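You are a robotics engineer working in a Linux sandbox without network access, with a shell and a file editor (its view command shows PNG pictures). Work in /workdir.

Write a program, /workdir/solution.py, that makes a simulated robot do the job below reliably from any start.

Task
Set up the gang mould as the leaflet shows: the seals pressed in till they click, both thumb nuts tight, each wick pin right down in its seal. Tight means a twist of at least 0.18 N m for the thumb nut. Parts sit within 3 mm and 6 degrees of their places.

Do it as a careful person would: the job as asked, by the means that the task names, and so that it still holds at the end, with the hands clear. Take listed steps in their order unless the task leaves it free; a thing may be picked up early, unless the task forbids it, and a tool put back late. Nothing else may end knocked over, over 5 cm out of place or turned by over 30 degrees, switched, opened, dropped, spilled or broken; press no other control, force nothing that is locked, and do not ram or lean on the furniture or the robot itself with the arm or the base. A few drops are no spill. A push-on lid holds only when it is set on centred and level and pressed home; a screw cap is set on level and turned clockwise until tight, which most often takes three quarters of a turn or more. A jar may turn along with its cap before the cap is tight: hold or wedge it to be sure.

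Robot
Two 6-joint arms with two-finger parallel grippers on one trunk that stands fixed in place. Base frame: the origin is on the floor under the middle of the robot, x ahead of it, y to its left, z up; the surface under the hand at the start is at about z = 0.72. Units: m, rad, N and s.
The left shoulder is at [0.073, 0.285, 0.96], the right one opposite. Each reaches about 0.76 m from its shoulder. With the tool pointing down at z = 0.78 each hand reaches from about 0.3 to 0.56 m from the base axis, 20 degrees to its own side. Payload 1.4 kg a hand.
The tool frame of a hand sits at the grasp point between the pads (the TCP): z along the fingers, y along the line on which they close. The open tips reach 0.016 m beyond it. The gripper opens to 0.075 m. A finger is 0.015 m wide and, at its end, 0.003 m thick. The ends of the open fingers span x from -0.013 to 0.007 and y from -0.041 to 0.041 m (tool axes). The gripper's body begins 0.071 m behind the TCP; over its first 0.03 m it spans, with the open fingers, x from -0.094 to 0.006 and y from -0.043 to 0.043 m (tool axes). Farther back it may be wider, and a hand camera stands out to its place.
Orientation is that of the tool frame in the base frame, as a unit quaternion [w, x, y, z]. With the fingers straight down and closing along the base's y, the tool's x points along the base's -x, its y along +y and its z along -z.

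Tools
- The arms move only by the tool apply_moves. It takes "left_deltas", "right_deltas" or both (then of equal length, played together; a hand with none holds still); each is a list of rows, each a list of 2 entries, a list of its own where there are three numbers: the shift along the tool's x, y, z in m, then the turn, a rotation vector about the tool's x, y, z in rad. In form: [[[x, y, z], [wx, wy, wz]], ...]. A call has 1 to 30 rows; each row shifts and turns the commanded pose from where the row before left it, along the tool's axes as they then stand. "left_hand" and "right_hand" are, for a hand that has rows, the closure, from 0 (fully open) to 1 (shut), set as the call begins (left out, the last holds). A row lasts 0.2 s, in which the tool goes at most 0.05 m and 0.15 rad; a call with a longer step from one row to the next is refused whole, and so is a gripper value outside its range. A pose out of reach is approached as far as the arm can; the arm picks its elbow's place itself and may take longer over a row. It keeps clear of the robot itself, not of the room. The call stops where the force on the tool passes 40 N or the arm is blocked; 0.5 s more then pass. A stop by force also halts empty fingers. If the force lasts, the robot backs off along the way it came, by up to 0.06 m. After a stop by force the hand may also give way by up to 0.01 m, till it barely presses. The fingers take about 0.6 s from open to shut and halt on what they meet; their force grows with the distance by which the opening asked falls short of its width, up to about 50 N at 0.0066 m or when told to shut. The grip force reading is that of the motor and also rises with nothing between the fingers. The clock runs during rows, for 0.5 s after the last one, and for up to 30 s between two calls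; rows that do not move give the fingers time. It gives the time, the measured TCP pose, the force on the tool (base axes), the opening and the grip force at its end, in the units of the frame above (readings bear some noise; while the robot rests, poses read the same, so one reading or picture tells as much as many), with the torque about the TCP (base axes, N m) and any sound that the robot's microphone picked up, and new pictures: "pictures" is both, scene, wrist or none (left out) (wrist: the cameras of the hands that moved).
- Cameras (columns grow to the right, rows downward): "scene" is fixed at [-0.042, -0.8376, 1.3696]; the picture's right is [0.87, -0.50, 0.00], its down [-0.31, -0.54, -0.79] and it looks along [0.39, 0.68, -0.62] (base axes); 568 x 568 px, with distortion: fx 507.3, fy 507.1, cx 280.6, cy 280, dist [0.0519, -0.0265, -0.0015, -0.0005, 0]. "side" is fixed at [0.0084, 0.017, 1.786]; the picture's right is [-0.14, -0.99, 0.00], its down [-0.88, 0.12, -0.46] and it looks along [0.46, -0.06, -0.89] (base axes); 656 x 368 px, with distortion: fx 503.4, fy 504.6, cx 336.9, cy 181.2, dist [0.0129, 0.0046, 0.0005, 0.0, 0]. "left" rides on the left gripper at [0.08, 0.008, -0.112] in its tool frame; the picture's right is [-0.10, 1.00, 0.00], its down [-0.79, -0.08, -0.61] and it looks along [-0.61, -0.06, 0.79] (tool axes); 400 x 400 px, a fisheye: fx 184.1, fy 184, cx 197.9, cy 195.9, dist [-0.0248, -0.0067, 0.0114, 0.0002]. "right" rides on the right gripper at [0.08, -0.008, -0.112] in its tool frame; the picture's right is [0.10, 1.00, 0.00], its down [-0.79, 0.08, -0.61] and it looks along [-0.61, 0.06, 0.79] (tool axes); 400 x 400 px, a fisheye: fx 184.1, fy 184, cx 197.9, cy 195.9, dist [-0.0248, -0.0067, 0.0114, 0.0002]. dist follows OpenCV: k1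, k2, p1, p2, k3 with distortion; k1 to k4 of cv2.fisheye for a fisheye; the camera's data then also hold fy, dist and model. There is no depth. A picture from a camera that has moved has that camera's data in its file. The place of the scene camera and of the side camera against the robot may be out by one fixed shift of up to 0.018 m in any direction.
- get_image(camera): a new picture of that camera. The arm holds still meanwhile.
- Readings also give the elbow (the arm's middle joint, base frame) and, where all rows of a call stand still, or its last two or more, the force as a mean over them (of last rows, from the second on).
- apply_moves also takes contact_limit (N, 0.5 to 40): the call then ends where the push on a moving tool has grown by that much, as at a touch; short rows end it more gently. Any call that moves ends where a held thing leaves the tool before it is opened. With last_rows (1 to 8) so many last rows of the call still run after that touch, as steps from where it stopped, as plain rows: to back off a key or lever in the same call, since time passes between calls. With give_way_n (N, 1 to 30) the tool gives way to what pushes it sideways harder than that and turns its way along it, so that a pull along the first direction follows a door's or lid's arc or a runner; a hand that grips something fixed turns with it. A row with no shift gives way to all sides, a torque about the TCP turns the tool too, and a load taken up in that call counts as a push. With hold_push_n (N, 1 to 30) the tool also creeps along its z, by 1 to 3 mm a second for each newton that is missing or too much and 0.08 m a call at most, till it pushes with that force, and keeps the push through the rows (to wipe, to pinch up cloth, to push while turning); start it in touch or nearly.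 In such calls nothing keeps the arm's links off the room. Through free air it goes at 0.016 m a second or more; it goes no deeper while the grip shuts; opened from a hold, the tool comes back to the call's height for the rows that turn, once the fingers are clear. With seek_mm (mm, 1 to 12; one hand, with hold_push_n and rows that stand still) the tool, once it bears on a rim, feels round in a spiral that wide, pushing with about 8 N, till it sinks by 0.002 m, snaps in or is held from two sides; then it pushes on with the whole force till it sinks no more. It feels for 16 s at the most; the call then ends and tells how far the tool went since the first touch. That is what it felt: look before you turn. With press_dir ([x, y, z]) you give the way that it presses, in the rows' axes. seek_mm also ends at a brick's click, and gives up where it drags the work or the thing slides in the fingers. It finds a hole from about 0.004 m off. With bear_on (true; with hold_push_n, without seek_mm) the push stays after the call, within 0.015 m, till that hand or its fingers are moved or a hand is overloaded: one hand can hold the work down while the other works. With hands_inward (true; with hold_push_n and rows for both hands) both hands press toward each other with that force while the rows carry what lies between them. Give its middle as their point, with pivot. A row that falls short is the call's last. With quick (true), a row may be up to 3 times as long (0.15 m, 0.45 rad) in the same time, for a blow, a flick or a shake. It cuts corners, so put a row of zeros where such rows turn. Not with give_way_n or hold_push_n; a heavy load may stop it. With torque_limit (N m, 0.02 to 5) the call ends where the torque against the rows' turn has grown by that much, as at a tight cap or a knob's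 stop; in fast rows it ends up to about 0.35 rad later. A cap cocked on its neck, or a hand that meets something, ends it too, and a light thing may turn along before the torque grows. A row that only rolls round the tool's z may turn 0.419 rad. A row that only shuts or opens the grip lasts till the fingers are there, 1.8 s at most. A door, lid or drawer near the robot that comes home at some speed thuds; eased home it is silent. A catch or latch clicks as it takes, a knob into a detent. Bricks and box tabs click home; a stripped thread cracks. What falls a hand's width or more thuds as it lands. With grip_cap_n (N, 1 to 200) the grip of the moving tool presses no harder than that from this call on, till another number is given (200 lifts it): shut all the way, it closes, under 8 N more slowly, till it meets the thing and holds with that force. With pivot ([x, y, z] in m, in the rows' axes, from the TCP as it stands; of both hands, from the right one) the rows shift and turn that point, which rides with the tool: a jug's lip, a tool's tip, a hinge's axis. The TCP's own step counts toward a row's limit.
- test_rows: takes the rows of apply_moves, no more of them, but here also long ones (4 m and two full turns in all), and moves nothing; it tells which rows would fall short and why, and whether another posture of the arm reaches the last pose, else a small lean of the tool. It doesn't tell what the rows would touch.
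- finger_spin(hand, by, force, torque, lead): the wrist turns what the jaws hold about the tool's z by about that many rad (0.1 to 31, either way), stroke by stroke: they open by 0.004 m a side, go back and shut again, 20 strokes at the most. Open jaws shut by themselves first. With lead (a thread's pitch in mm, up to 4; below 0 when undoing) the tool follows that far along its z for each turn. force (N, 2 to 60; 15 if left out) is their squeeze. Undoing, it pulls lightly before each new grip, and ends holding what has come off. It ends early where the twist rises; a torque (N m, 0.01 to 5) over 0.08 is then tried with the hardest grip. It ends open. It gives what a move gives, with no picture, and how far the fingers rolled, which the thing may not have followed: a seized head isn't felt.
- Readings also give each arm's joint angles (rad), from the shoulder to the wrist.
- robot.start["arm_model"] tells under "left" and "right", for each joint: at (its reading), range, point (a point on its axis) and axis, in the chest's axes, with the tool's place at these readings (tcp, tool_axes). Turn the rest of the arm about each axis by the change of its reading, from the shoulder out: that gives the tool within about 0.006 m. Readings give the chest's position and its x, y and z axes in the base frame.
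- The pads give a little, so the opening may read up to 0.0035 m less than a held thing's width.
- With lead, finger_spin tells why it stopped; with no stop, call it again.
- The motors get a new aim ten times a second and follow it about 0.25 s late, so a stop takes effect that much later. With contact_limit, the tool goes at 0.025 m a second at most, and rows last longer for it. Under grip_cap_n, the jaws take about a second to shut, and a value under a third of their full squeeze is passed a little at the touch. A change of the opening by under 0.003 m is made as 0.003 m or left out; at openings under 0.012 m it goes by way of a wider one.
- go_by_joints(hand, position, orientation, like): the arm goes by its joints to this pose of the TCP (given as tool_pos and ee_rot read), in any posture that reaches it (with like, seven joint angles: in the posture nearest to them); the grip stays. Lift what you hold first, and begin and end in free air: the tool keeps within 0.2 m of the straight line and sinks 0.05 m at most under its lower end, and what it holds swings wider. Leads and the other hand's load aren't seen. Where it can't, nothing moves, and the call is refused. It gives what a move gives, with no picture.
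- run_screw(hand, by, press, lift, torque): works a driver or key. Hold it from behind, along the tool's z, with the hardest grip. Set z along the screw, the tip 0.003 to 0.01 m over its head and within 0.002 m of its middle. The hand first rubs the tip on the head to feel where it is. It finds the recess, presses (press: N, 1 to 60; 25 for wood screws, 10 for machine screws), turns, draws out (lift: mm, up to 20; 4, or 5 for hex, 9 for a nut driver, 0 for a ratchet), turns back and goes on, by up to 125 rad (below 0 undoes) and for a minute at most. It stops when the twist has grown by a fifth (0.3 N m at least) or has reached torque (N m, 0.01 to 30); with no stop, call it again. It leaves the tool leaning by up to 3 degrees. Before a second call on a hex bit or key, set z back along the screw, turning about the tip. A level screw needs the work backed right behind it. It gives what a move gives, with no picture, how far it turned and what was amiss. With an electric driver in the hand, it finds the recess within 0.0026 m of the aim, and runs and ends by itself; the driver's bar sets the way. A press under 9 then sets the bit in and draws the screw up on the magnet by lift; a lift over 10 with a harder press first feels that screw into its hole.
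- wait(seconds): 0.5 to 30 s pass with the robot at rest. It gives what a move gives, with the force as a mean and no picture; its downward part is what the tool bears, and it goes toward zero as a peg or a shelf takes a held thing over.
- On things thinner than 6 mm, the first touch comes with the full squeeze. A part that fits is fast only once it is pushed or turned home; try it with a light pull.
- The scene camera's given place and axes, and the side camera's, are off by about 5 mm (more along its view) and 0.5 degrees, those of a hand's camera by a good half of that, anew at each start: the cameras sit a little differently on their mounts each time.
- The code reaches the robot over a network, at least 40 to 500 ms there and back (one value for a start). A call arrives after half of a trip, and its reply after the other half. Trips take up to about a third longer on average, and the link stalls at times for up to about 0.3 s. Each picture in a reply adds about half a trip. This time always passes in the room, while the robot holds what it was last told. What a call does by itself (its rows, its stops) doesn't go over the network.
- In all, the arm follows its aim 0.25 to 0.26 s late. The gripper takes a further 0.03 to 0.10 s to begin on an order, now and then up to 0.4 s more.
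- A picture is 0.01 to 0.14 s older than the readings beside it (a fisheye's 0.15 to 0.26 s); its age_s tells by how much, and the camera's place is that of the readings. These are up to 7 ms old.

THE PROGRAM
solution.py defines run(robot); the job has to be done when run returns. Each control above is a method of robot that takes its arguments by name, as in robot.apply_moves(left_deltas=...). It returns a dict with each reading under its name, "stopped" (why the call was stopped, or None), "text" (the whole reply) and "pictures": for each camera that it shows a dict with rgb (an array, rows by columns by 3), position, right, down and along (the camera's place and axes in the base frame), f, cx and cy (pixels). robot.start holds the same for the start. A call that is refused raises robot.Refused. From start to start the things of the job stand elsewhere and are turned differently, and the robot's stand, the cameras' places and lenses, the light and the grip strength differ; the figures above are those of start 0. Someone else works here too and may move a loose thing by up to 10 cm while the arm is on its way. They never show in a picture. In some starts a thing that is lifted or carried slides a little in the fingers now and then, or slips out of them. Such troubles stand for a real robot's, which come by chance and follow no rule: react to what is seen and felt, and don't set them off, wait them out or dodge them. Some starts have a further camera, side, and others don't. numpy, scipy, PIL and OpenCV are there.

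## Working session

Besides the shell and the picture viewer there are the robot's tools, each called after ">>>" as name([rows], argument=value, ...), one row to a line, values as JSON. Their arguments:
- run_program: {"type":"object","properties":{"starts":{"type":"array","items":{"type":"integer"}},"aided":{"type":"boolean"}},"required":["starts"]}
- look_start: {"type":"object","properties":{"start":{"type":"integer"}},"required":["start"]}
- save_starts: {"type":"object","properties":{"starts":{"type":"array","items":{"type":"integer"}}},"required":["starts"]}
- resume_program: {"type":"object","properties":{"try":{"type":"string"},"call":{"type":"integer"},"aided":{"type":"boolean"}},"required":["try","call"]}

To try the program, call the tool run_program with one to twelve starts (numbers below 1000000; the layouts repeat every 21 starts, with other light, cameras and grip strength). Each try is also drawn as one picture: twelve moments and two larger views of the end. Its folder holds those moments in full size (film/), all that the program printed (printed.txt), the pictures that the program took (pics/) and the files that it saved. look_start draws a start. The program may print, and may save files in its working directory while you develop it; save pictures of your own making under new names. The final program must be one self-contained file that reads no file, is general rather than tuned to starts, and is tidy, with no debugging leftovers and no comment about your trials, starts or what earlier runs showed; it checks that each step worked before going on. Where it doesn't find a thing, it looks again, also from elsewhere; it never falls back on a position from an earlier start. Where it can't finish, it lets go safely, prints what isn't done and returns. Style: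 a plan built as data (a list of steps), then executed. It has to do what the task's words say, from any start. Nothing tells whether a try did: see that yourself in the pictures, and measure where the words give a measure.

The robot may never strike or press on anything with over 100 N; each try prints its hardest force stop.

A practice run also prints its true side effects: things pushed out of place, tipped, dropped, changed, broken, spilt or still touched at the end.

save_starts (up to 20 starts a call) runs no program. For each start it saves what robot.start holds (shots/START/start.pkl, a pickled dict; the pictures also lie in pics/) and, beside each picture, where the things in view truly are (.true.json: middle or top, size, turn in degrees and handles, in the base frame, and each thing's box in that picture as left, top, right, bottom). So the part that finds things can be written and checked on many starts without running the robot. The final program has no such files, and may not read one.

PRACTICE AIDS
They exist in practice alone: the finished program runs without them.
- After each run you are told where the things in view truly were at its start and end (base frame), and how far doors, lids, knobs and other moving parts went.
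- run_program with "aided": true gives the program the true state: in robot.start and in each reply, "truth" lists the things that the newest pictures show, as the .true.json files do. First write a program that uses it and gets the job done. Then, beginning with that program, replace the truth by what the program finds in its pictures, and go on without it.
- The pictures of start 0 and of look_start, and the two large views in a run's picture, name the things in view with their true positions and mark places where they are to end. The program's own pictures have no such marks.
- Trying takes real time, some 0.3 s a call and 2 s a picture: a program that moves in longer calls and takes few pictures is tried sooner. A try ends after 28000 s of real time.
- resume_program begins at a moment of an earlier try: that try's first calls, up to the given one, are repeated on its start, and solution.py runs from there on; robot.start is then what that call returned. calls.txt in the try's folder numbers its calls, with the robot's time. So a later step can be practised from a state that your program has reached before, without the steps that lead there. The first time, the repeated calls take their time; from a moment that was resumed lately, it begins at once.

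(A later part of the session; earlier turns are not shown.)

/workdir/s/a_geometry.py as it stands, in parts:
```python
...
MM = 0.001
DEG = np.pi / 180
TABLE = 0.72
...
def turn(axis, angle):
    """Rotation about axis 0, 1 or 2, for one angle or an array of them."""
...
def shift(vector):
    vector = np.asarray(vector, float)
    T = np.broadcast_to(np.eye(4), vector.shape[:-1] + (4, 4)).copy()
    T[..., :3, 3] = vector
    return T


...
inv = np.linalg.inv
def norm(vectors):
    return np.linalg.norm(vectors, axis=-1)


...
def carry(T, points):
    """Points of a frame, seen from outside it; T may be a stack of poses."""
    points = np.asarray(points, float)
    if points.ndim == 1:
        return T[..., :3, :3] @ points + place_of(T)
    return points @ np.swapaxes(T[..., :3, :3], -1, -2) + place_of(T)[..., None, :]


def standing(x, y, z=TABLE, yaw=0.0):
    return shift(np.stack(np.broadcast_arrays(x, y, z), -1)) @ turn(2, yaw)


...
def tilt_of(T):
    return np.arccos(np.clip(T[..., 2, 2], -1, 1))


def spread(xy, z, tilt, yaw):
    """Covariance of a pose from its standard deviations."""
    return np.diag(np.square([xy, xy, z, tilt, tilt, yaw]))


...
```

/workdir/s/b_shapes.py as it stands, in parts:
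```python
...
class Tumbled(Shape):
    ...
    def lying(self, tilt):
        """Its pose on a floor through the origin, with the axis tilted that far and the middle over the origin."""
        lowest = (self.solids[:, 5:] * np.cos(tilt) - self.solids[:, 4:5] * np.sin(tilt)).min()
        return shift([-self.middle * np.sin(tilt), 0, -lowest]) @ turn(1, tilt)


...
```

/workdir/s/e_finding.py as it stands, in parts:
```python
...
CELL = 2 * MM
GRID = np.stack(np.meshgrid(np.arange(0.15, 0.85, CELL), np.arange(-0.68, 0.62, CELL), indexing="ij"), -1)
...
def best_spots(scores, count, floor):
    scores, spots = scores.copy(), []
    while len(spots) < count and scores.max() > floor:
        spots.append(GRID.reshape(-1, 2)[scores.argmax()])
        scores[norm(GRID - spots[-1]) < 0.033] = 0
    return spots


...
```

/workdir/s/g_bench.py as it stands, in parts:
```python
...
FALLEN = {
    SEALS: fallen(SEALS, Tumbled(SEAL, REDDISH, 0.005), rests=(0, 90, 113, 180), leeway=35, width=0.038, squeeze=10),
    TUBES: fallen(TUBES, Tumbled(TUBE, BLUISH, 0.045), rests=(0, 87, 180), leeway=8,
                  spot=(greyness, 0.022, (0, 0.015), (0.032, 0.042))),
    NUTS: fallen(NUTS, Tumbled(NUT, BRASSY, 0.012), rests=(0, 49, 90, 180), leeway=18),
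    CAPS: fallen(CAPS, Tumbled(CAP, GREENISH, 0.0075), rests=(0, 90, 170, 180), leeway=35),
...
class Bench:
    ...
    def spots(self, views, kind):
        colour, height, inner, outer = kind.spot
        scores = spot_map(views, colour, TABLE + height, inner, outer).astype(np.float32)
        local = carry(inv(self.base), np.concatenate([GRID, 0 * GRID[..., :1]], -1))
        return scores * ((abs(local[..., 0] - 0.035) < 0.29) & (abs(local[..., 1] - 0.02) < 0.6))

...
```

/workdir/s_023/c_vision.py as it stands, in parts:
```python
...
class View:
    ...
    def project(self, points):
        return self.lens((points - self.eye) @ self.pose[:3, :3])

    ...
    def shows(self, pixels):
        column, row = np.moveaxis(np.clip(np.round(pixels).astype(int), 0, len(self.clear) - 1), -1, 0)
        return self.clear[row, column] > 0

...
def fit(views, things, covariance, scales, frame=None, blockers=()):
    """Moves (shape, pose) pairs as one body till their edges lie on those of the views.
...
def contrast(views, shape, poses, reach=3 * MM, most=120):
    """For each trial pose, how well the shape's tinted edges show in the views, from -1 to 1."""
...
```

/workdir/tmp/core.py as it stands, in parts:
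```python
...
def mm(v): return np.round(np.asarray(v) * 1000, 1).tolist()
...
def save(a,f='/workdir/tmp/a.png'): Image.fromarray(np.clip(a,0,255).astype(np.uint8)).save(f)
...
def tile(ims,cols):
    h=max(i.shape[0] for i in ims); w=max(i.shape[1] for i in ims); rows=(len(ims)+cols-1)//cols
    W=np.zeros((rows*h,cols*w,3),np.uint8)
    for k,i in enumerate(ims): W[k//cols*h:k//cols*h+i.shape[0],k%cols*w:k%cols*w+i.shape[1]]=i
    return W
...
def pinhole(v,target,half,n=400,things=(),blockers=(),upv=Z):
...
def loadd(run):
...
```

```bash
cd /workdir; cat s/i_steps.py s/j_plan.py s/y_dev.py
```

```text
# ---------------------------------------------------------------- the steps of the job

NUT_GAP = NUTS.width + 0.012
TIGHT = 0.25  # twist beyond the wrist's own friction
ASTRAY = shift(MM * np.array(list(product((-6, 0, 6), (-6, 0, 6), (0, 7, 14)))))
PIN_NUDGES = shift(MM * np.array([[[0, 0, 0], [3, 0, 0], [-3, 0, 0]], [[0, 0, 0], [0, 3, 0], [0, -3, 0]],
                                  [[0, 0, 0], [5, 0, 0], [-5, 0, 0]]]))


class Job(Handler):
    """Seats each kind of part in its own way, and checks that it sits."""

    def lower(self, arm, goal, heights):
        """Works the held part down its seat, stop by stop."""
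        for height in heights:
            tool = shift(height * Z) @ goal @ inv(arm.hold)
            arm.slide(tool, 0.03)
            for push in (2.0, 3.0, 4.0):
                arm.wiggle(arm.joints_for(tool), place_of(arm.hold), push, 0.5 * push)
                if self.is_down(arm, goal, height + 0.003):
                    break
            else:
                raise Trouble(f"the {arm.part.kind.name} sticks on its way down")

    def sits(self, arm, part, proud=0.0):
        """Looks whether a part that was let go is in its seat, or at most `proud` above it."""
        kind, view = part.kind, self.look(arm)
        frame = part.seat @ shift(kind.spot[1] * Z)
        match = best_fit(view, [(kind.shape, part.seat @ shift(proud / 2 * Z))], spread(0.002, 0.002 + proud / 3, 0.03, 1e-5),
                         frame @ shift(proud / 2 * Z), self.others(part), ASTRAY)
        part.pose, offset = match.pose @ shift(-kind.spot[1] * Z), place_of(match.pose - frame)
        note('  seen', kind.name, match.count, f2([match.support, spot_share(view, part.pose, *kind.spot)]), mm(six_of(inv(frame) @ match.pose)))  #D
        if match.support < (0.4 if spot_share(view, part.pose, *kind.spot) > 0.15 else 0.7):
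            self.parts.remove(part)
            raise Trouble(f"the {kind.name} is not at its place")
        return norm(offset - np.clip(offset[2], 0, proud) * Z) < 0.0045 and (part.clicked or kind is not SEALS)

    def face(self, part):
        """Brings a camera close to the seat of a part; returns its arm."""
        kind, seating = part.kind, self.seating(part.kind, part.seat, part)
        arm = min(self.arms, key=lambda arm: seating[arm].min())
        k, j = np.unravel_index(seating[arm].argmin(), seating[arm].shape)
        self.park(self.other(arm))
        arm.open_to(kind.width + 0.012)
        self.travel(arm, part.seat @ turn(2, kind.yaws[j]) @ inv(kind.holds[k]) @ shift(-BACK_OFF * Z))
        return arm

    def put(self, kind, y, insert, proud=0.0):
        """Sees to it that a part of this kind sits in its seat, and returns it. `insert` takes it in, in the hand."""
        seat = self.seat(kind, y)
        part = self.brought_to(seat)
        if part and part.seated:
            return part
        for arm in self.arms:
            if arm.part and arm.part is not part:
                self.put_back(arm)
        if not part or part in [arm.part for arm in self.arms] or not self.sits(self.face(part), part, proud):
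            arm, goal = self.fetch(kind, seat)
            part = arm.part
            part.seat = seat
            insert(arm, goal)
            self.let_go(arm)
            if not self.sits(arm, part, proud):
                raise Trouble(f"the {kind.name} does not sit right")
        part.pose, part.seated = seat, True
        return part

    def press_seal(self, y):
        def insert(arm, goal):
            for _ in self.entries(arm, shift(SEALS.entry * Z) @ goal, 0.0016):
                q = arm.q
                for force in (18, 22, 26, 30, 33):
                    arm.press(q, place_of(arm.hold), force)
                    self.is_down(arm, goal, 0)  #D
                    if arm.part.clicked:
                        return

        self.put(SEALS, y, insert)

    def stand_tube(self, y):
        def insert(arm, goal):
            self.enter(arm, shift(TUBES.entry * Z) @ goal, 0.0045)
            self.lower(arm, goal, [0])

        self.put(TUBES, y, insert)

    def lay_plate(self):
        def insert(arm, goal):
            self.travel(arm, shift(0.55 * place_of(self.rest - goal) * [1, 1, 0] + 0.06 * Z) @ goal @ inv(arm.hold))
            self.measure_hold(arm)
            self.enter(arm, shift(PLATES.entry * Z) @ goal, 0.0045)
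            self.lower(arm, goal, [0.02, 0.01, 0])

        self.put(PLATES, 0, insert)

    def fasten_nut(self, y):
        def insert(arm, goal):
            self.enter(arm, shift(NUTS.entry * Z) @ goal, 0.0045)
            self.lower(arm, goal, [0.015, 0.007])

        nut = self.put(NUTS, y, insert, proud=0.008)
        nut.seated = False
        if not self.sits(self.tighten(nut), nut):
            raise Trouble("the nut is not down on the plate")
        nut.pose, nut.seated = nut.seat, True

    def widest_stroke(self, nut):
        """The arm that can best turn a nut, and its tool's poses over one clockwise stroke."""
        holds, options = grips(0.0145), []
        for arm in self.arms:
            costs = self.rate(arm, holds, nut.pose @ turn(2, YAWS), 0.004, NUT_GAP, self.obstacles(nut))
            for span in range(3, 15):
                worst = np.lib.stride_tricks.sliding_window_view(costs, span + 1, axis=1).max(-1)
                k, first = np.unravel_index(worst.argmin(), worst.shape)
                yaws = np.linspace(YAWS[first + span], YAWS[first], 4 * int(span / 1.7) + 5)
                options.append((worst[k, first] + 8 / span, arm, nut.pose @ turn(2, yaws) @ inv(holds[k])))
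        cost, arm, tools = min(options, key=lambda option: option[0])
        note('stroke', arm.side, f2(cost), len(tools), f2(np.arccos(-tools[0, 2, 2]) / DEG))  #D
        if cost == np.inf:
            raise Trouble("no hand can turn the nut")
        return arm, tools

    def twist(self, arm, q, wait, **options):
        """One stroke with the fingers shut, and the way back with them open; returns the readings at its end."""
        arm.closure = 1.0
        with suppress(Trouble):
            arm.play(np.vstack([q[:1]] * wait + [arm.pressing(q[1:], TIP, -Z)]), **options)
        reading, reached = arm.reading, norm(q - arm.aim).argmin()
        note('   twist', options, len(q), reading[arm.side + "_moment"][2], reached, mm(arm.opening))  #D
        arm.open_to(NUT_GAP)
        arm.play([arm.aim] * (3 if reading["stopped"] else 1) + list(q[reached::-1]), quick=True)
        return reading

    def holds_out(self, arm, q, force):
        """Whether the nut stops a slow stroke with the twist that it needs."""
        arm.grip(force)
        arm.send([STILL] * 2)
        return "torque grew" in (self.twist(arm, q, 0, torque_limit=TIGHT)["stopped"] or "")

    def tighten(self, nut):
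        """Runs a nut down its stud with quick strokes till it stops two firm ones; returns the arm that did it."""
        arm, tools = self.widest_stroke(nut)
        self.park(self.other(arm))
        arm.open_to(NUT_GAP)
        self.travel(arm, tools[0] @ shift(-BACK_OFF * Z))
        for _ in range(2):
            self.look(arm)
            arm.slide(tools[0])
        q, moments, force = arm.joints_for(tools), [], 30
        for number in range(1, 1400 // len(q)):
            reading = self.twist(arm, q[::4], 3, grip_cap_n=15, quick=True)
            if reading[arm.side + "_gripper_width"] < NUTS.width / 2 and not reading["stopped"]:
                raise Trouble("the fingers miss the nut")
            moments.append(reading[arm.side + "_moment"][2])
            if reading["stopped"] or moments[-1] > np.median(moments) + 0.06 or number % 9 == 0:
                if self.holds_out(arm, q[:13], force) and self.holds_out(arm, q[:13], force):
                    arm.slide(arm.tool() @ shift(-BACK_OFF * Z))
                    return arm
                force += 3
        raise Trouble("the nut does not go tight")

    def set_cap(self, y):
        def insert(arm, goal):
            self.enter(arm, shift(CAPS.entry * Z) @ goal, 0.004)
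            self.lower(arm, goal, [0])

        try:
            return self.put(CAPS, y, insert)
        except OutOfReach:
            if not self.loose(CAPS):
                raise
            self.drag_out(self.loose(CAPS)[0])
            return self.put(CAPS, y, insert)

    def gauge_pin(self, arm):
        """Holds the pin over bare table in front of the rack, to see where its point is."""
        yaw = yaw_of(arm.tool() @ arm.hold)
        for spot in 2 * ([-0.12, -0.02, 0.05], [-0.15, -0.06, 0.06], [-0.11, -0.1, 0.045]):
            poses = standing(*carry(self.rack, spot), YAWS)
            costs = self.rate(arm, arm.hold[None], poses, 0, PINS.width, self.obstacles(arm.part))[0]
            self.travel(arm, poses[(costs + 0.3 * abs(YAWS - yaw)).argmin()] @ inv(arm.hold))
            if self.measure_hold(arm, with_point=True):
                return
        raise Trouble("the pin's point is not seen")

    def thread(self, arm, mouth, cap=None):
        """Gets the held pin's point into a hole. The hub of a cap is measured anew from close by."""
        for nudges in PIN_NUDGES:
            self.gauge_pin(arm)
            view = self.hover(arm, mouth)
            if cap:
                self.locate(cap, view)
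                mouth = standing(*carry(cap.pose, HUB_TOP * Z), yaw_of(mouth))
            for aim in mouth @ nudges:
                self.peck(arm, aim, 0.012)
                if not self.is_down(arm, aim, -0.008):
                    arm.wiggle(arm.joints_for(shift(-0.006 * Z) @ aim @ inv(arm.hold)), TIP, 2.0, 0.9)
                    if not self.is_down(arm, aim, -0.008):
                        continue
                return
            arm.come_down(shift(2 * HOVER * Z) @ mouth @ inv(arm.hold))
        raise Trouble("the pin's point does not go into its hole")

    def push_pin(self, y):
        def insert(arm, goal):
            self.thread(arm, shift(PINS.entry * Z) @ goal, cap)
            arm.go_on_down(shift(0.003 * Z) @ goal @ inv(arm.hold), 0.05)
            self.is_down(arm, goal, 0)  #D
            q = arm.joints_for(goal @ inv(arm.hold))
            for force in (8, 12, 16):
                arm.press(q, TIP, force)
                if self.is_down(arm, goal, 0.001, 0.01) and force > 8:
                    return
            if not self.is_down(arm, goal, 0.004, 0.012):
                raise Trouble("the pin does not go down into its seal")

        cap = self.set_cap(y)
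        self.put(PINS, y, insert)

    def drag_out(self, cap):
        """Gets a cap from behind the pins: hooks it with one of them, drags it round the rack and puts the pin back."""
        x, y, _ = carry(inv(self.rack), place_of(cap.pose))
        corners = np.array([[x, y, 0], [min(x, 0.055), min(y, -0.14), 0], [-0.045, min(y, -0.15), 0]])
        way = carry(self.rack, np.vstack([np.linspace(a, b, 5)[:-1] for a, b in zip(corners, corners[1:])] + [corners[2]]))
        poses = standing(way[:, :1], way[:, 1:2], TABLE + 0.007, YAWS).reshape(-1, 4, 4)
        arm, options = self.arms[1], []
        for pin in self.loose(PINS):
            taking = self.taking(arm, PINS, pin.pose, self.obstacles(pin))
            dragging = self.rate(arm, PINS.holds, poses, 0.027, PINS.width, self.obstacles(pin))
            dragging = dragging.reshape(-1, len(way), len(YAWS)).max(1)
            total = taking.min(1) + dragging.min(1)
            k = total.argmin()
            options.append((total[k], pin, PINS.holds[k], YAWS[taking[k].argmin()], YAWS[dragging[k].argmin()]))
        cost, pin, hold, taking_yaw, dragging_yaw = min(options, key=lambda option: option[0])
        note('drag', f2([cost, np.arccos(-hold[2, 2]) / DEG, taking_yaw / DEG, dragging_yaw / DEG]), mm(place_of(pin.pose)), mm(corners))  #D
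        if cost == np.inf:
            raise Trouble("a cap is out of reach")
        self.pick(arm, pin, hold, taking_yaw)
        self.thread(arm, standing(*carry(cap.pose, HUB_TOP * Z), dragging_yaw), cap)
        for corner in carry(self.rack, corners[1:]):
            arm.slide(standing(*corner[:2], TABLE + 0.007, dragging_yaw) @ inv(arm.hold), 0.05)
        cap.pose = standing(*place_of(arm.tool() @ arm.hold)[:2])
        arm.slide(shift(0.03 * Z) @ arm.tool())
        self.put_back(arm)

    def put_back(self, arm):
        """Returns the held part to where it was taken from."""
        part = arm.part
        part.seat = None
        if part.kind is PINS:
            self.thread(arm, shift(0.037 * Z) @ part.home)
            arm.go_on_down(part.home @ inv(arm.hold), 0.04)
            self.is_down(arm, part.home, 0)  #D
            self.let_go(arm)
            part.pose = standing(*place_of(part.home))
        else:
            self.set_down(arm, part.home)

    def recover(self, afresh):
        """After a trouble: lifts what is still held clear, or puts it back to begin afresh, and frees empty hands."""
        for arm in self.arms:
            part = arm.part
            arm.glide([arm.q])
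            if part and abs(arm.opening - part.kind.width) < 0.006 and not part.clicked:
                self.lift(arm)
                if afresh or part.seat is None:
                    self.put_back(arm)
            elif abs(arm.aim - posture(arm, *PARK)).max() > 0.1:
                if part:
                    self.lose(part)
                arm.part, arm.weight = None, 0.0
                arm.open_to(arm.opening + 0.01)
                arm.send([STILL] * 2)
                with suppress(Trouble):
                    arm.slide(arm.tool() @ shift(-BACK_OFF * Z))
        if self.rack is not None and any(map(self.missing, KINDS)):
            self.look_again()


# ---------------------------------------------------------------- the plan

@dataclass
class Step:
    text: str
    action: callable
    arguments: tuple = ()


def for_each(text, action, places):
    return [Step(text.format(number), action, (y,)) for number, y in enumerate(places, 1)]


PLAN = [
    Step("find the mould and its parts", Job.survey),
    Step("bring out the parts that stand behind the mould", Job.bring_out),
    *for_each("press seal {} in till it clicks", Job.press_seal, POCKETS),
    *for_each("stand tube {} on its seal", Job.stand_tube, POCKETS),
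    Step("lay the clamp plate over the tubes", Job.lay_plate),
    *for_each("screw thumb nut {} tight", Job.fasten_nut, POSTS),
    *for_each("set cap {} on its tube", Job.set_cap, POCKETS[::-1]),
    *for_each("push wick pin {} down into its seal", Job.push_pin, POCKETS[::-1]),
]
ATTEMPTS = 6


def perform(job, step):
    for attempt in range(ATTEMPTS):
        try:
            if attempt:
                job.recover(afresh=attempt % 2 == 0)
            return step.action(job, *step.arguments)
        except Trouble as trouble:
            print(f"Could not yet {step.text}: {trouble}.")
            note('TROUBLE', job.robot.n, step.text, trouble)  #D
    raise Trouble(f"could not {step.text}")


def run(robot):
    job, todo = Job(robot), list(PLAN)
    old = resumed(robot)  #D
    if old: job, todo = old, PLAN[old.__dict__.get('done', 2 + sum(p.seated for p in old.parts)):]; job.__class__ = Job  #D
    try:
        while todo:
            perform(job, todo[0])
            todo.pop(0)
            job.done = len(PLAN) - len(todo); checkpoint(job, PLAN[job.done - 1].action.__name__)  #D
    except Trouble as trouble:
        print(f"Stopping: {trouble}. Not done: {'; '.join(step.text for step in todo)}.")
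        with suppress(Trouble):
            job.recover(afresh=True)
    for arm in job.arms:
        with suppress(Trouble):
            job.park(arm)
# ---- development wrapper
import pickle, io, os, time, traceback
LOG = []
def keep_view(v):
    with open('views.pk', 'ab') as f: pickle.dump(v, f)
def note(*a):
    with open('notes.txt', 'a') as f: print(*a, file=f)
def f2(v): return np.round(np.asarray(v, float), 2).tolist()
def mm(v): return np.round(np.asarray(v) * 1000, 1).tolist()
class Recorder:
    def __init__(s, robot): s.r = robot; s.start = robot.start; s.Refused = robot.Refused; s.n = 0; s.clock = robot.start['clock']; LOG.append(('start', {}, dict(robot.start)))
    def __getattr__(s, name):
        f = getattr(s.r, name)
        def call(**kw):
            r = f(**kw); s.n += 1; s.clock = r.get('clock', s.clock); LOG.append((name, kw, {k: v for k, v in r.items() if k != 'pictures'}))
            for line in r.get('text', '').split('\n'):
                if not line.startswith(('clock', 'stops so far', 'left_', 'right_', 'chest', 'left joints allow', 'right joints allow')) and line.strip(): note('   !', len(LOG) - 1, line[:260])
            return r
        return call
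def _rebuild(name): return object.__new__(globals()[name])
class _P(pickle.Pickler):
    def persistent_id(s, o):
        if isinstance(o, Recorder): return ('robot',)
        if isinstance(o, type) and globals().get(o.__name__) is o and o.__module__ == Arm.__module__: return ('g', o.__name__)
        if o is _rebuild: return ('g', '_rebuild')
        if type(o).__name__ in ('Shape', 'Kind'):
            for k, v in globals().items():
                if v is o: return ('g', k)
    def reducer_override(s, o):
        if type(o).__module__ == Arm.__module__ and globals().get(type(o).__name__) is type(o): return _rebuild, (type(o).__name__,), o.__dict__
        return NotImplemented
def dump(o, f):
    with open(f, 'wb') as h: _P(h).dump(o)
def undump(f, robot=None):
    class U(pickle.Unpickler):
        def persistent_load(s, i): return robot if i[0] == 'robot' else globals()[i[1]]
    return U(open(f, 'rb')).load()
def checkpoint(job, label):
    rec = job.robot; os.makedirs('ck', exist_ok=True)
    dump((rec.n, job), 'ck/%04d_%.2f_%s.pkl' % (rec.n, rec.clock, label.replace(' ', '-')))
    note('== ck', rec.n, 't', rec.clock, label)
def resumed(rec):
    if rec.start['clock'] == 0: return None
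    import glob
    f = open('/workdir/ckpt/use.txt').read().split()
    f = min(f, key=lambda x: abs(float(os.path.basename(x).split('_')[1]) - rec.start['clock']))
    rec.n, job = undump(f, rec); note('resumed', f, rec.start['clock']); return job
def wrapped(main):
    def run(robot):
        rec = Recorder(robot); t = time.time()
        try: main(rec)
        except BaseException: note(traceback.format_exc()); print(traceback.format_exc()[-900:])
        finally: pickle.dump(LOG, open("log.pkl", "wb")); note('real', round(time.time() - t), 'sim', rec.clock, 'calls', rec.n, 'cpu', round(time.process_time()))
    return run
```

```bash
cd /workdir; cat tmp/turn_test.py; echo ------; cat tmp/core.py; echo ------; cat tmp/dry.py; echo -----; cat tmp/ed.py; cat x/exp_drop.py; ls runs; cat tmp/v3.py; cat tmp/v1.py
```

```text
exec(open('/workdir/tmp/dry.py').read().split("import signal")[0].replace("sys.argv[1]","'x'"))
def setup(s):
    np.random.seed(s); robot=Fake(); job=Job(robot); T=truths(s)
    for a in job.arms:
        a.errors=0*a.errors; a.aim=a.command=posture(a,*PARK); a.play([a.aim])
    p=[t for t in T if t['name']=='clamp plate'][0]['centre']; job.rest=standing(*p[:2],PLATE_REST); job.base=standing(p[0]+.135,p[1]); job.rack=job.base@shift([.085,-.3,0])
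    job.leaflet=job.base@shift([.105,0,0])@LEAFLET_LEAN
    job.parts=[Part(PLATES,job.rest)]+[Part(PINS,job.rack@shift([0,y,.004])) for y in RACK_HOLES]+[Part(CAPS,standing(*t['centre'][:2])) for t in T if t['name']=='centring cap']
    return job
OUT=[]
def show(m): 
    a=m.part.pose@turn(2,m.yaw)@inv(m.hold); b=m.goal@inv(m.hold)
    return '%s c%.1f th%d pick(%d,%d,%d) put(%d,%d) t%d %s'%(m.arm.side[0],m.cost,round(np.arctan2(m.hold[0,2]*-1,-m.hold[2,2])/DEG),yaw_of(a@FINGERS_DOWN)/DEG,-np.arcsin(a[2,0])/DEG,np.arcsin(a[2,1])/DEG,yaw_of(b@FINGERS_DOWN)/DEG,-np.arcsin(b[2,0])/DEG,round(tilt_of(m.goal)/DEG),mm(place_of(m.goal)[:2]))
if __name__=='__main__':
  for s in (9,):
    job=setup(s)
    for kind,tilt,xy,yaw in [(NUTS,180,(.4,-.3),0),(CAPS,180,(.4,-.3),0),(SEALS,180,(.4,.3),0),(TUBES,87,(.45,.3),0),(TUBES,87,(.45,.3),180),(TUBES,87,(.62,.3),90),(TUBES,87,(.68,.37),-10),(PINS,88,(.45,-.3),180),(PINS,88,(.5,-.3),90),(NUTS,49,(.4,-.3),0)]:
        k=FALLEN[kind]; part=Part(k,standing(*xy,TABLE,yaw*DEG)@k.shape.lying(tilt*DEG)); job.parts.append(part); print(kind.name,tilt,xy,yaw)
        for n in range(4):
            t=time.time(); m=job.best_turn(part,job.seat(kind,.027)); print('   ',show(m),round(time.time()-t,1),flush=True)
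            if m.final or m.cost==np.inf: break
            part.pose=standing(*carry(m.goal,k.shape.middle*Z)[:2],TABLE,np.arctan2(m.goal[1,2],m.goal[0,2]))@k.shape.lying((113 if kind is SEALS else 90)*DEG)
        job.parts.remove(part)
------
import glob,pickle,sys,os,json,time
for _f in sorted(glob.glob('/workdir/s/[a-x]_*.py')): exec(compile(open(_f).read(),_f,'exec'))
from PIL import Image
def note(*a): pass
def f2(v): return np.round(np.asarray(v, float), 2).tolist()
def mm(v): return np.round(np.asarray(v) * 1000, 1).tolist()
np.set_printoptions(precision=4,suppress=True,linewidth=200)
def save(a,f='/workdir/tmp/a.png'): Image.fromarray(np.clip(a,0,255).astype(np.uint8)).save(f)
def up(a,k): return cv2.resize(a,None,fx=k,fy=k,interpolation=cv2.INTER_CUBIC)
def tile(ims,cols):
    h=max(i.shape[0] for i in ims); w=max(i.shape[1] for i in ims); rows=(len(ims)+cols-1)//cols
    W=np.zeros((rows*h,cols*w,3),np.uint8)
    for k,i in enumerate(ims): W[k//cols*h:k//cols*h+i.shape[0],k%cols*w:k%cols*w+i.shape[1]]=i
    return W
def read_q(r,side):
    w,x,y,z=r[side+'_ee_rot']; T=shift(r[side+'_tool_pos']); T[:3,:3]=Rotation.from_quat([x,y,z,w]).as_matrix(); return inverse(side,T)
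def views_of(run,skip=1):
    out=[];last={}
    for e in pickle.load(open(run+'/log.pkl','rb'))[:]:
        r=e[2]; last={**last,**r}
        if skip: skip-=1; continue
        for n,p in r.get('pictures',{}).items():
            if n in SHOULDER: out.append(View(p,n,read_q(last,n),last[n+'_gripper_width']))
    return out
def pinhole(v,target,half,n=400,things=(),blockers=(),upv=Z):
    "upright pinhole crop around a point, with model edges drawn"
    z=np.array(target,float)-v.eye; d=norm(z); z/=d; x=np.cross(z,upv); x/=norm(x); y=np.cross(z,x)
    t=half/d*np.linspace(-1,1,n)
    im=np.clip(cv2.remap(v.rgb,v.project(v.eye+z+t[None,:,None]*x+t[:,None,None]*y).astype(np.float32),None,cv2.INTER_LANCZOS4),0,255)
    for shape,pose in things:
        P=visible_edges(v,shape,pose,blockers)[0]-v.eye
        for u in (np.c_[P@x,P@y]/(P@z)[:,None]/(half/d)+1)*(n-1)/2:
            if np.all(abs(u)<1e4): cv2.circle(im,(int(round(u[0]*16)),int(round(u[1]*16))),14,(0,255,255),-1,cv2.LINE_AA,4)
    return im
def loadv(run):
    D,plate,base=pickle.load(open(run+'/views.pkl','rb')); V=[]
    for d in D: v=object.__new__(View); v.__dict__=d; V.append(v)
    return V,plate,base
def truths(s):
    out={}
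    for f in glob.glob('/workdir/shots/%d/pics/*.true.json'%(s%21)):
        T=json.load(open(f)); T=T['things'] if isinstance(T,dict) else T
        for t in T: out[(t['name'],tuple(t['centre']))]=t
    return list(out.values())
def gauge(s,plate):
    t=[t for t in truths(s) if t['name']=='clamp plate'][0]
    return plate@inv(standing(*t['centre'][:2],PLATE_REST,(t['yaw']+90)*DEG))
def loadd(run):
    out={}
    if os.path.exists(run+'/dev.pkl'): rows=pickle.load(open(run+'/dev.pkl','rb'))
    else:
        rows=[]; f=open(run+'/views.pk','rb')
        while f.peek(1):
            r=pickle.load(f)
            for k in ('rgb','clear'): r[1][k]=cv2.imdecode(r[1][k],-1)
            rows.append(r)
    for n,d,mount,parts,base in rows:
        v=object.__new__(View); v.__dict__=d; v.mount=mount; v.parts=parts; v.base=base; v.tool=v.pose@inv(mount); out[n]=v
    return out
SH=dict(seal=SEAL,tube=TUBE,nut=NUT,cap=CAP,pin=PIN,plate=PLATE)
def nearest(v,name):
    tip=carry(v.tool,TIP); return min([p for n,p in v.parts if n==name],key=lambda p:norm(place_of(p)[:2]-tip[:2]))
------
# dry run of the plan on true layouts with an ideal arm and blind (always agreeing) vision: dry.py layout...
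import sys,pickle,os,glob,json,time,numpy as np
src=open('/workdir/solution.py').read(); log=pickle.load(open('/workdir/runs/007_start9/log.pkl','rb')); D='/workdir/tmp/rp%s'%sys.argv[1]; os.makedirs(D,exist_ok=True); os.chdir(D)
exec(src)
def fit(views,things,cov,scales,frame=None,blockers=()): return Match(things[0][1] if frame is None else frame,cov.copy(),100,1.)
def sight(*a,**k): return None
def pull_to_rod_end(*a): return 0
def spot_share(*a): return 1
def keep_view(v): pass
def checkpoint(*a): pass
View.mask_hand=lambda *a:None
def note(*a):
    if not a[0].startswith(' '): OUT.append(a)
def truths(s):
    out={}
    for f in glob.glob('/workdir/shots/%d/pics/*.true.json'%(s%21)):
        for t in json.load(open(f))['things']: out[(t['name'],tuple(t['centre']))]=t
    return list(out.values())
class Fake:
    class Refused(Exception): pass
    n=0
    start=dict(log[36][2]); last=dict(start); pics={**log[35][2]['pictures'],**[e for e in log[1:] if 'left' in e[2].get('pictures',{})][0][2]['pictures']}
    def __getattr__(s,name):
        def f(**kw):
            r=dict(s.last); r['stopped']=None; r['text']=''; s.n+=1
            for h in SHOULDER:
                if h+'_deltas' in kw:
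                    arm=sys._getframe(1).f_locals['self']; T=forward(h,arm.command); k=3 if kw.get('quick') else 1
                    for row in kw[h+'_deltas']: assert norm(row[0])<=.05*k and norm(row[1])<=.15*k,row
                    frames=[]; fr=sys._getframe(2)
                    while fr: frames.append(fr); fr=fr.f_back
                    names=[f.f_code.co_name for f in frames]
                    if 'press' in names and 'press_seal' in names and 'insert' in names: r['text']='heard: snap'
                    if names[1]=='play' and 'press' not in names:
                        T=forward(h,np.array(frames[2].f_locals['q'] if 'wiggle' in names else frames[1].f_locals['aims'][-1])); x,y,z,w=Rotation.from_matrix(T[:3,:3]).as_quat(); r[h+'_ee_rot']=[w,x,y,z]; r[h+'_tool_pos']=place_of(T)
                    r['pictures']=s.pics; r['clock']+=.2*len(kw[h+'_deltas'])+.5
                    if 'torque_limit' in kw: r['stopped']='the torque grew'
                    if arm.closure<1: r[h+'_gripper_width']=.075*(1-arm.closure)
                    elif 'grip' in names and 'pick' in names: r[h+'_gripper_width']=[f.f_locals['kind'].width for f in frames if 'kind' in f.f_locals][0]
            s.last=r; return r
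        return f
import signal
def alarm(*a): raise KeyError("timeout "+"".join(traceback.format_stack()[-7:-1]))
signal.signal(signal.SIGALRM,alarm)
for s in map(int,sys.argv[1:]):
    signal.alarm(70); np.random.seed(s)
    OUT=[]; t0=time.time(); robot=Fake(); job=Job(robot); T=truths(s); K={'tip seal':SEALS,'mould tube':TUBES,'centring cap':CAPS}
    for a in job.arms:
        a.errors=0*a.errors; a.aim=a.command=posture(a,*PARK); a.play([a.aim])
    p=[t for t in T if t['name']=='clamp plate'][0]['centre']; job.rest=standing(*p[:2],PLATE_REST); job.base=standing(p[0]+.135,p[1]); job.rack=job.base@shift([.085,-.3,0])
    job.leaflet=job.base@shift([.13 if s==0 else .105,0,0])@LEAFLET_LEAN
    job.parts=[Part(PLATES,job.rest)]+[Part(PINS,job.rack@shift([0,y,.004])) for y in RACK_HOLES]+[Part(K[t['name']],standing(*t['centre'][:2])) for t in T if t['name'] in K]
    for kind,n,side in ((SEALS,4,1),(TUBES,4,1),(CAPS,4,-1),(NUTS,2,-1)):
        while sum(q.kind is kind for q in job.parts)<n:
            xy=np.array([np.random.uniform(.28,.5),side*np.random.uniform(.2,.5)])
            if min(sh.distance(carry(inv(ps),[*xy,.73])) for sh,ps in job.obstacles())>.05: job.parts.append(Part(kind,standing(*xy)))
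    try:
        for step in PLAN[1:]: step.action(job,*step.arguments)
    except Exception as e: OUT.append(("FAIL",step.text,str(e),[f.name for f in traceback.extract_tb(e.__traceback__)][1:]))
    line_=[]
    for o in OUT:
        if o[0]=='move': line_.append('%s%s%.1f/%d%s'%(o[1][0],o[2][0].upper(),o[3][0],o[3][1],'' if o[5] is True else '>'))
        elif o[0]!='stroke': line_.append(str(o))
    print(s,round(robot.last['clock']),round(time.time()-t0),' '.join(line_),flush=True)
-----
def sub(f,a,b,n=1):
    f='/workdir/s/'+f; s=open(f).read(); assert s.count(a)>=1,(f,a); open(f,'w').write(s.replace(a,b) if n==0 else s.replace(a,b,n))
def between(f,a,b,new):
    "replaces from the start of a up to (not including) b; b=None: to the end"
    f='/workdir/s/'+f; s=open(f).read(); i=s.index(a); j=len(s) if b is None else s.index(b,i+1); open(f,'w').write(s[:i]+new+s[j:])
def drop_some(job):
    rng=np.random.default_rng(int(job.robot.start['right_tool_pos'][0]*1e4))
    for kind,n in ((SEALS,3),(TUBES,2),(NUTS,2),(CAPS,3),(PINS,2)):
        for _ in range(n):
            try:
                parts=[p for p in job.loose(kind) if not getattr(p,'fell',0)]
                move=job.best_move(parts,[(job.seat(kind,0.027),job.seating(kind,job.seat(kind,0.027)),0,True)])
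                if move.cost==np.inf: continue
                arm,part=move.arm,move.part
                job.pick(arm,part,move.hold,move.yaw)
                T=arm.tool(); s=np.sign(SHOULDER[arm.side][1])
                up=shift([0,0,rng.uniform(.03,.07)])@T
                if kind is PINS: up=shift([-.1,0,.01])@T
                job.travel(arm,up)
                goal=shift([rng.uniform(-.05,.0),-s*rng.uniform(0,.08),.05])@up
                path=arm.joints_for(line(up,goal,4))
                arm.open_to(kind.width+.012); part.pose=arm.tool()@arm.hold; arm.part=None; arm.weight=0; part.fell=1
                job.parts.remove(part)
                arm.play(path)
                note('dropped',kind.name,mm(place_of(part.pose)))
            except Trouble as t:
                note('TROUBLE',t)
                for a in job.arms: a.part=None; a.weight=0
def high(job):
    for arm in job.arms: job.park(arm)
    job.look_again()
PLAN[1:]=[Step('drop',drop_some),Step('look',high)]
run = wrapped(run)
003_start1
004_start26
004_start7
004_start9
005_start9
006_start13
006_start46
006_start48
006_start5
006_start52
006_start53
006_start56
006_start59
007_start9
008_start9
009_start9
010_start9
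011_start9
012_start9
013_start9
014_start9
015_start9
016_start9
017_start9
018_start10
018_start2
018_start3
018_start9
019_start10
019_start2
019_start3
019_start9
020_start10
020_start2
020_start22
020_start25
020_start28
020_start3
020_start31
020_start9
021_start63
021_start64
021_start67
021_start69
021_start70
021_start72
021_start75
021_start77
021_start79
021_start81
022_start89
022_start92
022_start95
022_start97
023_start107
023_start110
023_start112
023_start113
023_start116
023_start118
023_start120
023_start122
023_start124
023_start125
024_start110
024_start9
025_start2
025_start26
025_start28
025_start3
025_start63
025_start9
# v3.py run x,y,z ... : crops of the best lookout views of a place
exec(open('/workdir/tmp/core.py').read())
ims=[];C={}
for a in sys.argv[1:]:
    run,p=a.split(':'); run=glob.glob('runs/%s'%run)[0]
    if run not in C: C[run]=loadd(run)
    D=C[run]; V=[D[k] for k in sorted(D)[-16:]]; p=np.array(eval(p))/1000
    s=int(run.split('start')[1]); t=[t for t in truths(s) if t['name']=='clamp plate'][0]
    p=carry(V[0].base@inv(standing(t['centre'][0]+.135,t['centre'][1])),p)
    V=[v for v in V if v.shows(v.project(p[None]))[0]]; V.sort(key=lambda v:norm(v.eye-p))
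    for v in V[:2]: ims.append(pinhole(v,p,.1,300))
save(tile(ims,4))
exec(open('/workdir/tmp/hold_test.py').read().split("if __name__")[0])
ims=[]
for a in sys.argv[1:]:
    run,look,kn=a.split(':'); v=loadd(glob.glob('runs/%s'%run)[0])[int(look)]; kind=KD[kn]; tip=carry(v.tool,TIP)
    pose=min([p for n,p in v.parts if n==kn],key=lambda p:norm(carry(p,carry(inv(kind.holds[0]),TIP)*[0,0,1])-tip))
    ims.append(pinhole(v,carry(pose,[0,0,dict(pin=.137,tube=.09).get(kn,.008)]),.04,400,[(kind.shape,pose)]))
save(tile(ims,4))
```

```bash
cd /workdir; ls runs/025_start9 runs/023_start107; grep -h dropped runs/025_start{9,3,2,26}/notes.txt | head -50; grep -n "TROUBLE\|found" runs/023_start107/notes.txt | head -30; cat tmp/tr.py
```

```text
runs/023_start107:
calls.txt
ck
film
film.png
log.pkl
notes.txt
pics
printed.txt
solution.py
views.pk

runs/025_start9:
calls.txt
ck
film
film.png
log.pkl
notes.txt
pics
printed.txt
solution.py
views.pk
dropped seal [259.7, 76.5, 752.6]
dropped seal [453.6, 206.1, 767.3]
dropped seal [286.8, 333.6, 793.3]
dropped tube [385.6, 387.1, 773.0]
dropped tube [484.6, 301.1, 768.0]
dropped nut [375.0, -334.1, 791.1]
dropped nut [459.8, -291.1, 767.3]
dropped cap [414.4, -478.6, 768.1]
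dropped cap [262.9, -76.8, 760.4]
dropped cap [494.1, -396.5, 769.0]
dropped pin [463.3, -312.5, 774.4]
dropped pin [463.0, -266.4, 777.7]
dropped seal [372.3, 275.8, 765.1]
dropped seal [280.9, 236.6, 778.2]
dropped seal [454.0, 299.3, 792.9]
dropped tube [312.2, 424.1, 784.4]
dropped tube [490.9, 379.2, 787.6]
dropped nut [472.5, -336.3, 773.7]
dropped nut [482.6, -189.0, 796.7]
dropped cap [400.0, -332.9, 773.8]
dropped cap [373.6, -200.2, 757.7]
dropped cap [325.7, -372.4, 773.6]
dropped pin [446.1, -359.0, 773.1]
dropped pin [445.2, -269.1, 774.1]
dropped seal [426.7, 315.0, 790.0]
dropped seal [529.1, 253.5, 794.9]
dropped seal [322.7, 199.3, 773.1]
dropped tube [499.3, 455.6, 761.2]
dropped tube [354.5, 428.6, 771.5]
dropped nut [406.0, -295.4, 794.5]
dropped nut [542.5, -202.7, 774.0]
dropped cap [315.7, -35.5, 760.4]
dropped cap [370.8, -187.8, 780.8]
dropped cap [371.9, -363.2, 790.3]
dropped pin [486.6, -305.5, 772.1]
dropped pin [492.1, -348.7, 774.1]
dropped seal [260.0, 218.7, 789.9]
dropped seal [263.4, 385.4, 764.7]
dropped seal [396.0, 305.9, 790.9]
dropped tube [296.0, 314.5, 763.4]
dropped tube [471.3, 364.3, 774.1]
dropped nut [399.7, -225.9, 781.8]
dropped nut [360.3, -339.2, 784.1]
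dropped cap [396.3, -414.9, 774.3]
dropped cap [255.4, -408.4, 796.8]
dropped cap [585.5, -292.1, 760.6]
dropped pin [410.2, -349.2, 775.3]
dropped pin [409.4, -259.7, 776.4]
1:  found tube [630.0, 250.0] [629.2, 248.7] 1619 0.71
2:  found tube [642.0, 388.0] [641.4, 389.0] 1241 0.72
3:  found tube [502.0, 456.0] [501.6, 455.7] 750 0.75
4:  found tube [356.0, 434.0] [353.9, 431.5] 854 0.64
5:  found tube [476.0, -382.0] [477.5, -381.1] 891 0.27
6:  found tube [644.0, -294.0] [643.3, -295.8] 1135 0.23
7:  found seal [326.0, 198.0] [325.7, 200.1] 659 0.56
8:  found seal [528.0, 250.0] [532.0, 252.8] 762 0.75
9:  found seal [336.0, 284.0] [336.4, 286.4] 603 0.56
10:  found seal [428.0, 312.0] [430.3, 313.6] 607 0.63
11:  found cap [518.0, -402.0] [521.1, -405.7] 476 0.71
12:  found cap [374.0, -186.0] [374.7, -186.5] 656 0.62
13:  found cap [374.0, -364.0] [373.7, -363.4] 518 0.61
14:  found cap [320.0, -36.0] [319.2, -36.3] 669 0.6
15:  found nut [544.0, -200.0] [546.8, -201.2] 945 0.8
16:  found nut [410.0, -296.0] [409.3, -298.6] 704 0.75
17:  found nut [526.0, -410.0] [522.7, -405.1] 276 0.53
73:TROUBLE 89 press seal 3 in till it clicks the seal is not where it was
90:  found tube [628.0, 248.0] [629.2, 248.6] 1733 0.7
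91:  found tube [642.0, 388.0] [641.4, 389.0] 1408 0.73
92:  found tube [502.0, 458.0] [501.8, 455.7] 1137 0.79
93:  found tube [356.0, 434.0] [354.2, 431.1] 880 0.71
94:  found tube [650.0, -294.0] [650.9, -293.7] 1279 0.24
95:  found tube [466.0, -386.0] [467.0, -387.1] 1306 0.2
96:  found seal [336.0, 284.0] [336.8, 286.3] 465 0.58
97:  found seal [568.0, 322.0] [572.0, 325.2] 647 0.76
98:  found seal [528.0, -8.0] [526.4, -9.8] 206 0.16
99:  found seal [526.0, -62.0] [525.0, -64.4] 192 0.18
100:  found cap [518.0, -402.0] [520.9, -406.1] 498 0.71
101:  found cap [374.0, -186.0] [374.8, -187.1] 560 0.63
import pickle,sys,numpy as np
run=sys.argv[1]; name=sys.argv[2]; a,b=int(sys.argv[3]),int(sys.argv[4])
L=pickle.load(open(run+'/log.pkl','rb'))
for i in range(a,b):
    n,kw,r=L[i]
    side='left' if 'left_deltas' in kw else 'right'
    T=r.get('truth') or []
    p=np.array(r[side+'_tool_pos'])
    c=[t for t in T if name in t['name']]
    s=''
    if c:
        t=min(c,key=lambda t:np.linalg.norm(np.array(t['centre'])-p)); s=str({k:t[k] for k in t if k in('centre','tilt','foot_top_z')})
    print(i,round(r['clock'],1),len(kw.get(side+'_deltas',[])),kw.get('pictures',''),p.tolist(),r[side+'_wrist_force'],s)
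```

```bash
cd /workdir; cat > tmp/fall_test.py <<'EOF'
exec(open('/workdir/tmp/core.py').read())
def mkbench(V):
    b=object.__new__(Bench); b.base=V[0].base; return b
def tumble_fit(views, shape, pose, scales, blockers=()):
    frame = shift(carry(pose, shape.middle * Z))
    match = fit(views, [(shape, pose)], spread(0.005, 0.002, 0.06, 0.1), scales, frame, blockers)
    match.pose = match.pose @ inv(frame) @ pose
    return match
def find_tumbled(views, kind, spot, blockers=()):
    shape=kind.shape
    views=sorted([v for v in views if v.shows(v.project(spot))], key=lambda v: norm(v.eye-spot))[:5]
    out=[]
    length=shape.solids[:,6].max()
    for tilt in kind.rests:
        n=int(length*np.sin(tilt*DEG)/0.0012)+1
        yaws=np.arange(n)*2*np.pi/n
        along=np.arange(-.04,.041,.008) if kind.name=='tube' and n>1 else [-.004,0,.004]
        grid=np.array(list(product(along,[-.008,-.004,0,.004,.008],[0])))
        trials=(standing(spot[0],spot[1],TABLE,yaws)[:,None]@shift(grid)@shape.lying(tilt*DEG))
        scores=contrast(views,shape.skin,trials.reshape(-1,4,4),1.5*MM if kind.name=='pin' else 3*MM,200).reshape(trials.shape[:2])
        k=np.unravel_index(scores.argmax(),scores.shape)
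        starts=[trials[k]]
        if kind.name!='pin' and n>1: starts.append(trials[k]@shift(length/2*Z)@turn(1,-2*(tilt-90)*DEG)@turn(0,np.pi)@shift(-length/2*Z))
        for s in starts:
            m=tumble_fit(views,shape,s,(4,3,2,1.5,1),blockers); out.append((m,tilt,scores.max()))
    return sorted(out,key=lambda o:-o[0].support),views
if __name__=='__main__':
  ims=[]
  for a in sys.argv[1:]:
    run,names=a.split(':')[:2]; D=loadd(glob.glob('runs/'+run)[0]); ks=sorted(D)
    if len(a.split(':'))>2: ks=[k for k in ks if k<=int(a.split(':')[2])]
    V=[D[k] for k in ks[-16:]]; b=mkbench(V)
    for kind in FALLEN.values():
        if kind.name not in names: continue
        S=b.spots(V,kind)
        for xy in best_spots(S,kind.count+1,.1):
            t=time.time(); out,vs=find_tumbled(V,kind,np.r_[xy,TABLE+kind.spot[1]])
            sc=S[tuple(np.round((xy-GRID[0,0])/CELL).astype(int))]
            print(run,kind.name,mm(xy),'%.2f'%sc,' '.join('[%d>%d c%.2f s%.2f]'%(tl,tilt_of(m.pose)/DEG,c,m.support) for m,tl,c in out[:4]),'%.1fs'%(time.time()-t))
            m=out[0][0]; big=kind.name in('tube','pin')
            ims.append(pinhole(vs[0],carry(m.pose,[0,0,.06 if big else .01]),.1 if big else .045,240,[(kind.shape,m.pose)]))
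  save(tile(ims,6))
EOF
python tmp/fall_test.py 025_start9:tube,pin 025_start3:tube,pin
```

```text
025_start9 tube [436.0, 240.0] 0.71 [87>88 c0.32 s0.36] [87>91 c0.32 s0.34] [0>4 c0.13 s0.21] [180>178 c0.21 s0.18] 0.8s
025_start9 tube [376.0, 220.0] 0.62 [87>87 c0.33 s0.30] [87>91 c0.33 s0.27] [0>4 c0.12 s0.22] [180>175 c0.17 s0.18] 0.8s
025_start9 tube [442.0, 100.0] 0.47 [87>86 c0.25 s0.38] [87>88 c0.25 s0.31] [0>3 c0.15 s0.24] [180>178 c0.22 s0.21] 0.8s
025_start9 tube [452.0, -182.0] 0.42 [87>88 c0.24 s0.34] [87>87 c0.24 s0.29] [0>0 c0.12 s0.21] [180>177 c0.19 s0.20] 0.8s
025_start9 tube [612.0, -226.0] 0.41 [87>94 c0.28 s0.54] [87>86 c0.28 s0.54] [180>176 c0.14 s0.22] [0>5 c0.11 s0.21] 0.8s
025_start9 pin [378.0, -290.0] 0.70 [88>100 c0.16 s0.53] [100>103 c0.23 s0.53] [75>78 c0.11 s0.26] 0.5s
025_start9 pin [450.0, -200.0] 0.53 [88>90 c0.23 s0.48] [100>100 c0.28 s0.47] [75>77 c0.26 s0.44] 0.5s
025_start9 pin [344.0, -610.0] 0.46 [88>88 c0.07 s0.40] [100>89 c0.07 s0.40] [75>78 c0.02 s0.27] 0.5s
025_start9 pin [408.0, -494.0] 0.41 [75>75 c0.02 s0.15] [100>99 c0.06 s0.15] [88>90 c0.06 s0.12] 0.5s
025_start9 pin [508.0, -404.0] 0.38 [88>90 c0.08 s0.18] [100>99 c0.08 s0.16] [75>74 c0.02 s0.13] 0.5s
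025_start3 tube [442.0, 382.0] 0.72 [87>88 c0.38 s0.39] [87>90 c0.38 s0.36] [0>4 c0.14 s0.23] [180>178 c0.24 s0.18] 0.7s
025_start3 tube [380.0, 384.0] 0.65 [87>88 c0.39 s0.43] [87>90 c0.39 s0.37] [180>178 c0.22 s0.28] [0>4 c0.16 s0.26] 0.7s
025_start3 tube [440.0, -130.0] 0.49 [87>88 c0.27 s0.35] [87>88 c0.27 s0.32] [180>174 c0.20 s0.21] [0>3 c0.14 s0.18] 0.7s
025_start3 tube [440.0, 148.0] 0.45 [87>87 c0.27 s0.37] [87>85 c0.27 s0.31] [0>2 c0.16 s0.22] [180>177 c0.22 s0.22] 0.7s
025_start3 tube [580.0, -158.0] 0.44 [87>89 c0.22 s0.56] [87>89 c0.22 s0.51] [180>175 c0.14 s0.21] [0>4 c0.09 s0.14] 0.7s
025_start3 pin [370.0, -162.0] 0.63 [88>88 c0.18 s0.58] [100>94 c0.18 s0.53] [75>75 c0.17 s0.37] 0.5s
025_start3 pin [276.0, -560.0] 0.48 [88>90 c0.14 s0.49] [100>96 c0.11 s0.41] [75>76 c0.08 s0.29] 0.5s
025_start3 pin [318.0, -558.0] 0.47 [88>88 c0.07 s0.39] [100>97 c0.07 s0.25] [75>76 c0.02 s0.14] 0.5s
025_start3 pin [316.0, -384.0] 0.37 [75>77 c0.04 s0.34] [88>85 c0.13 s0.30] [100>98 c0.08 s0.28] 0.5s
025_start3 pin [414.0, -338.0] 0.30 [88>89 c0.08 s0.16] [100>97 c0.08 s0.15] [75>75 c0.02 s0.12] 0.5s
```

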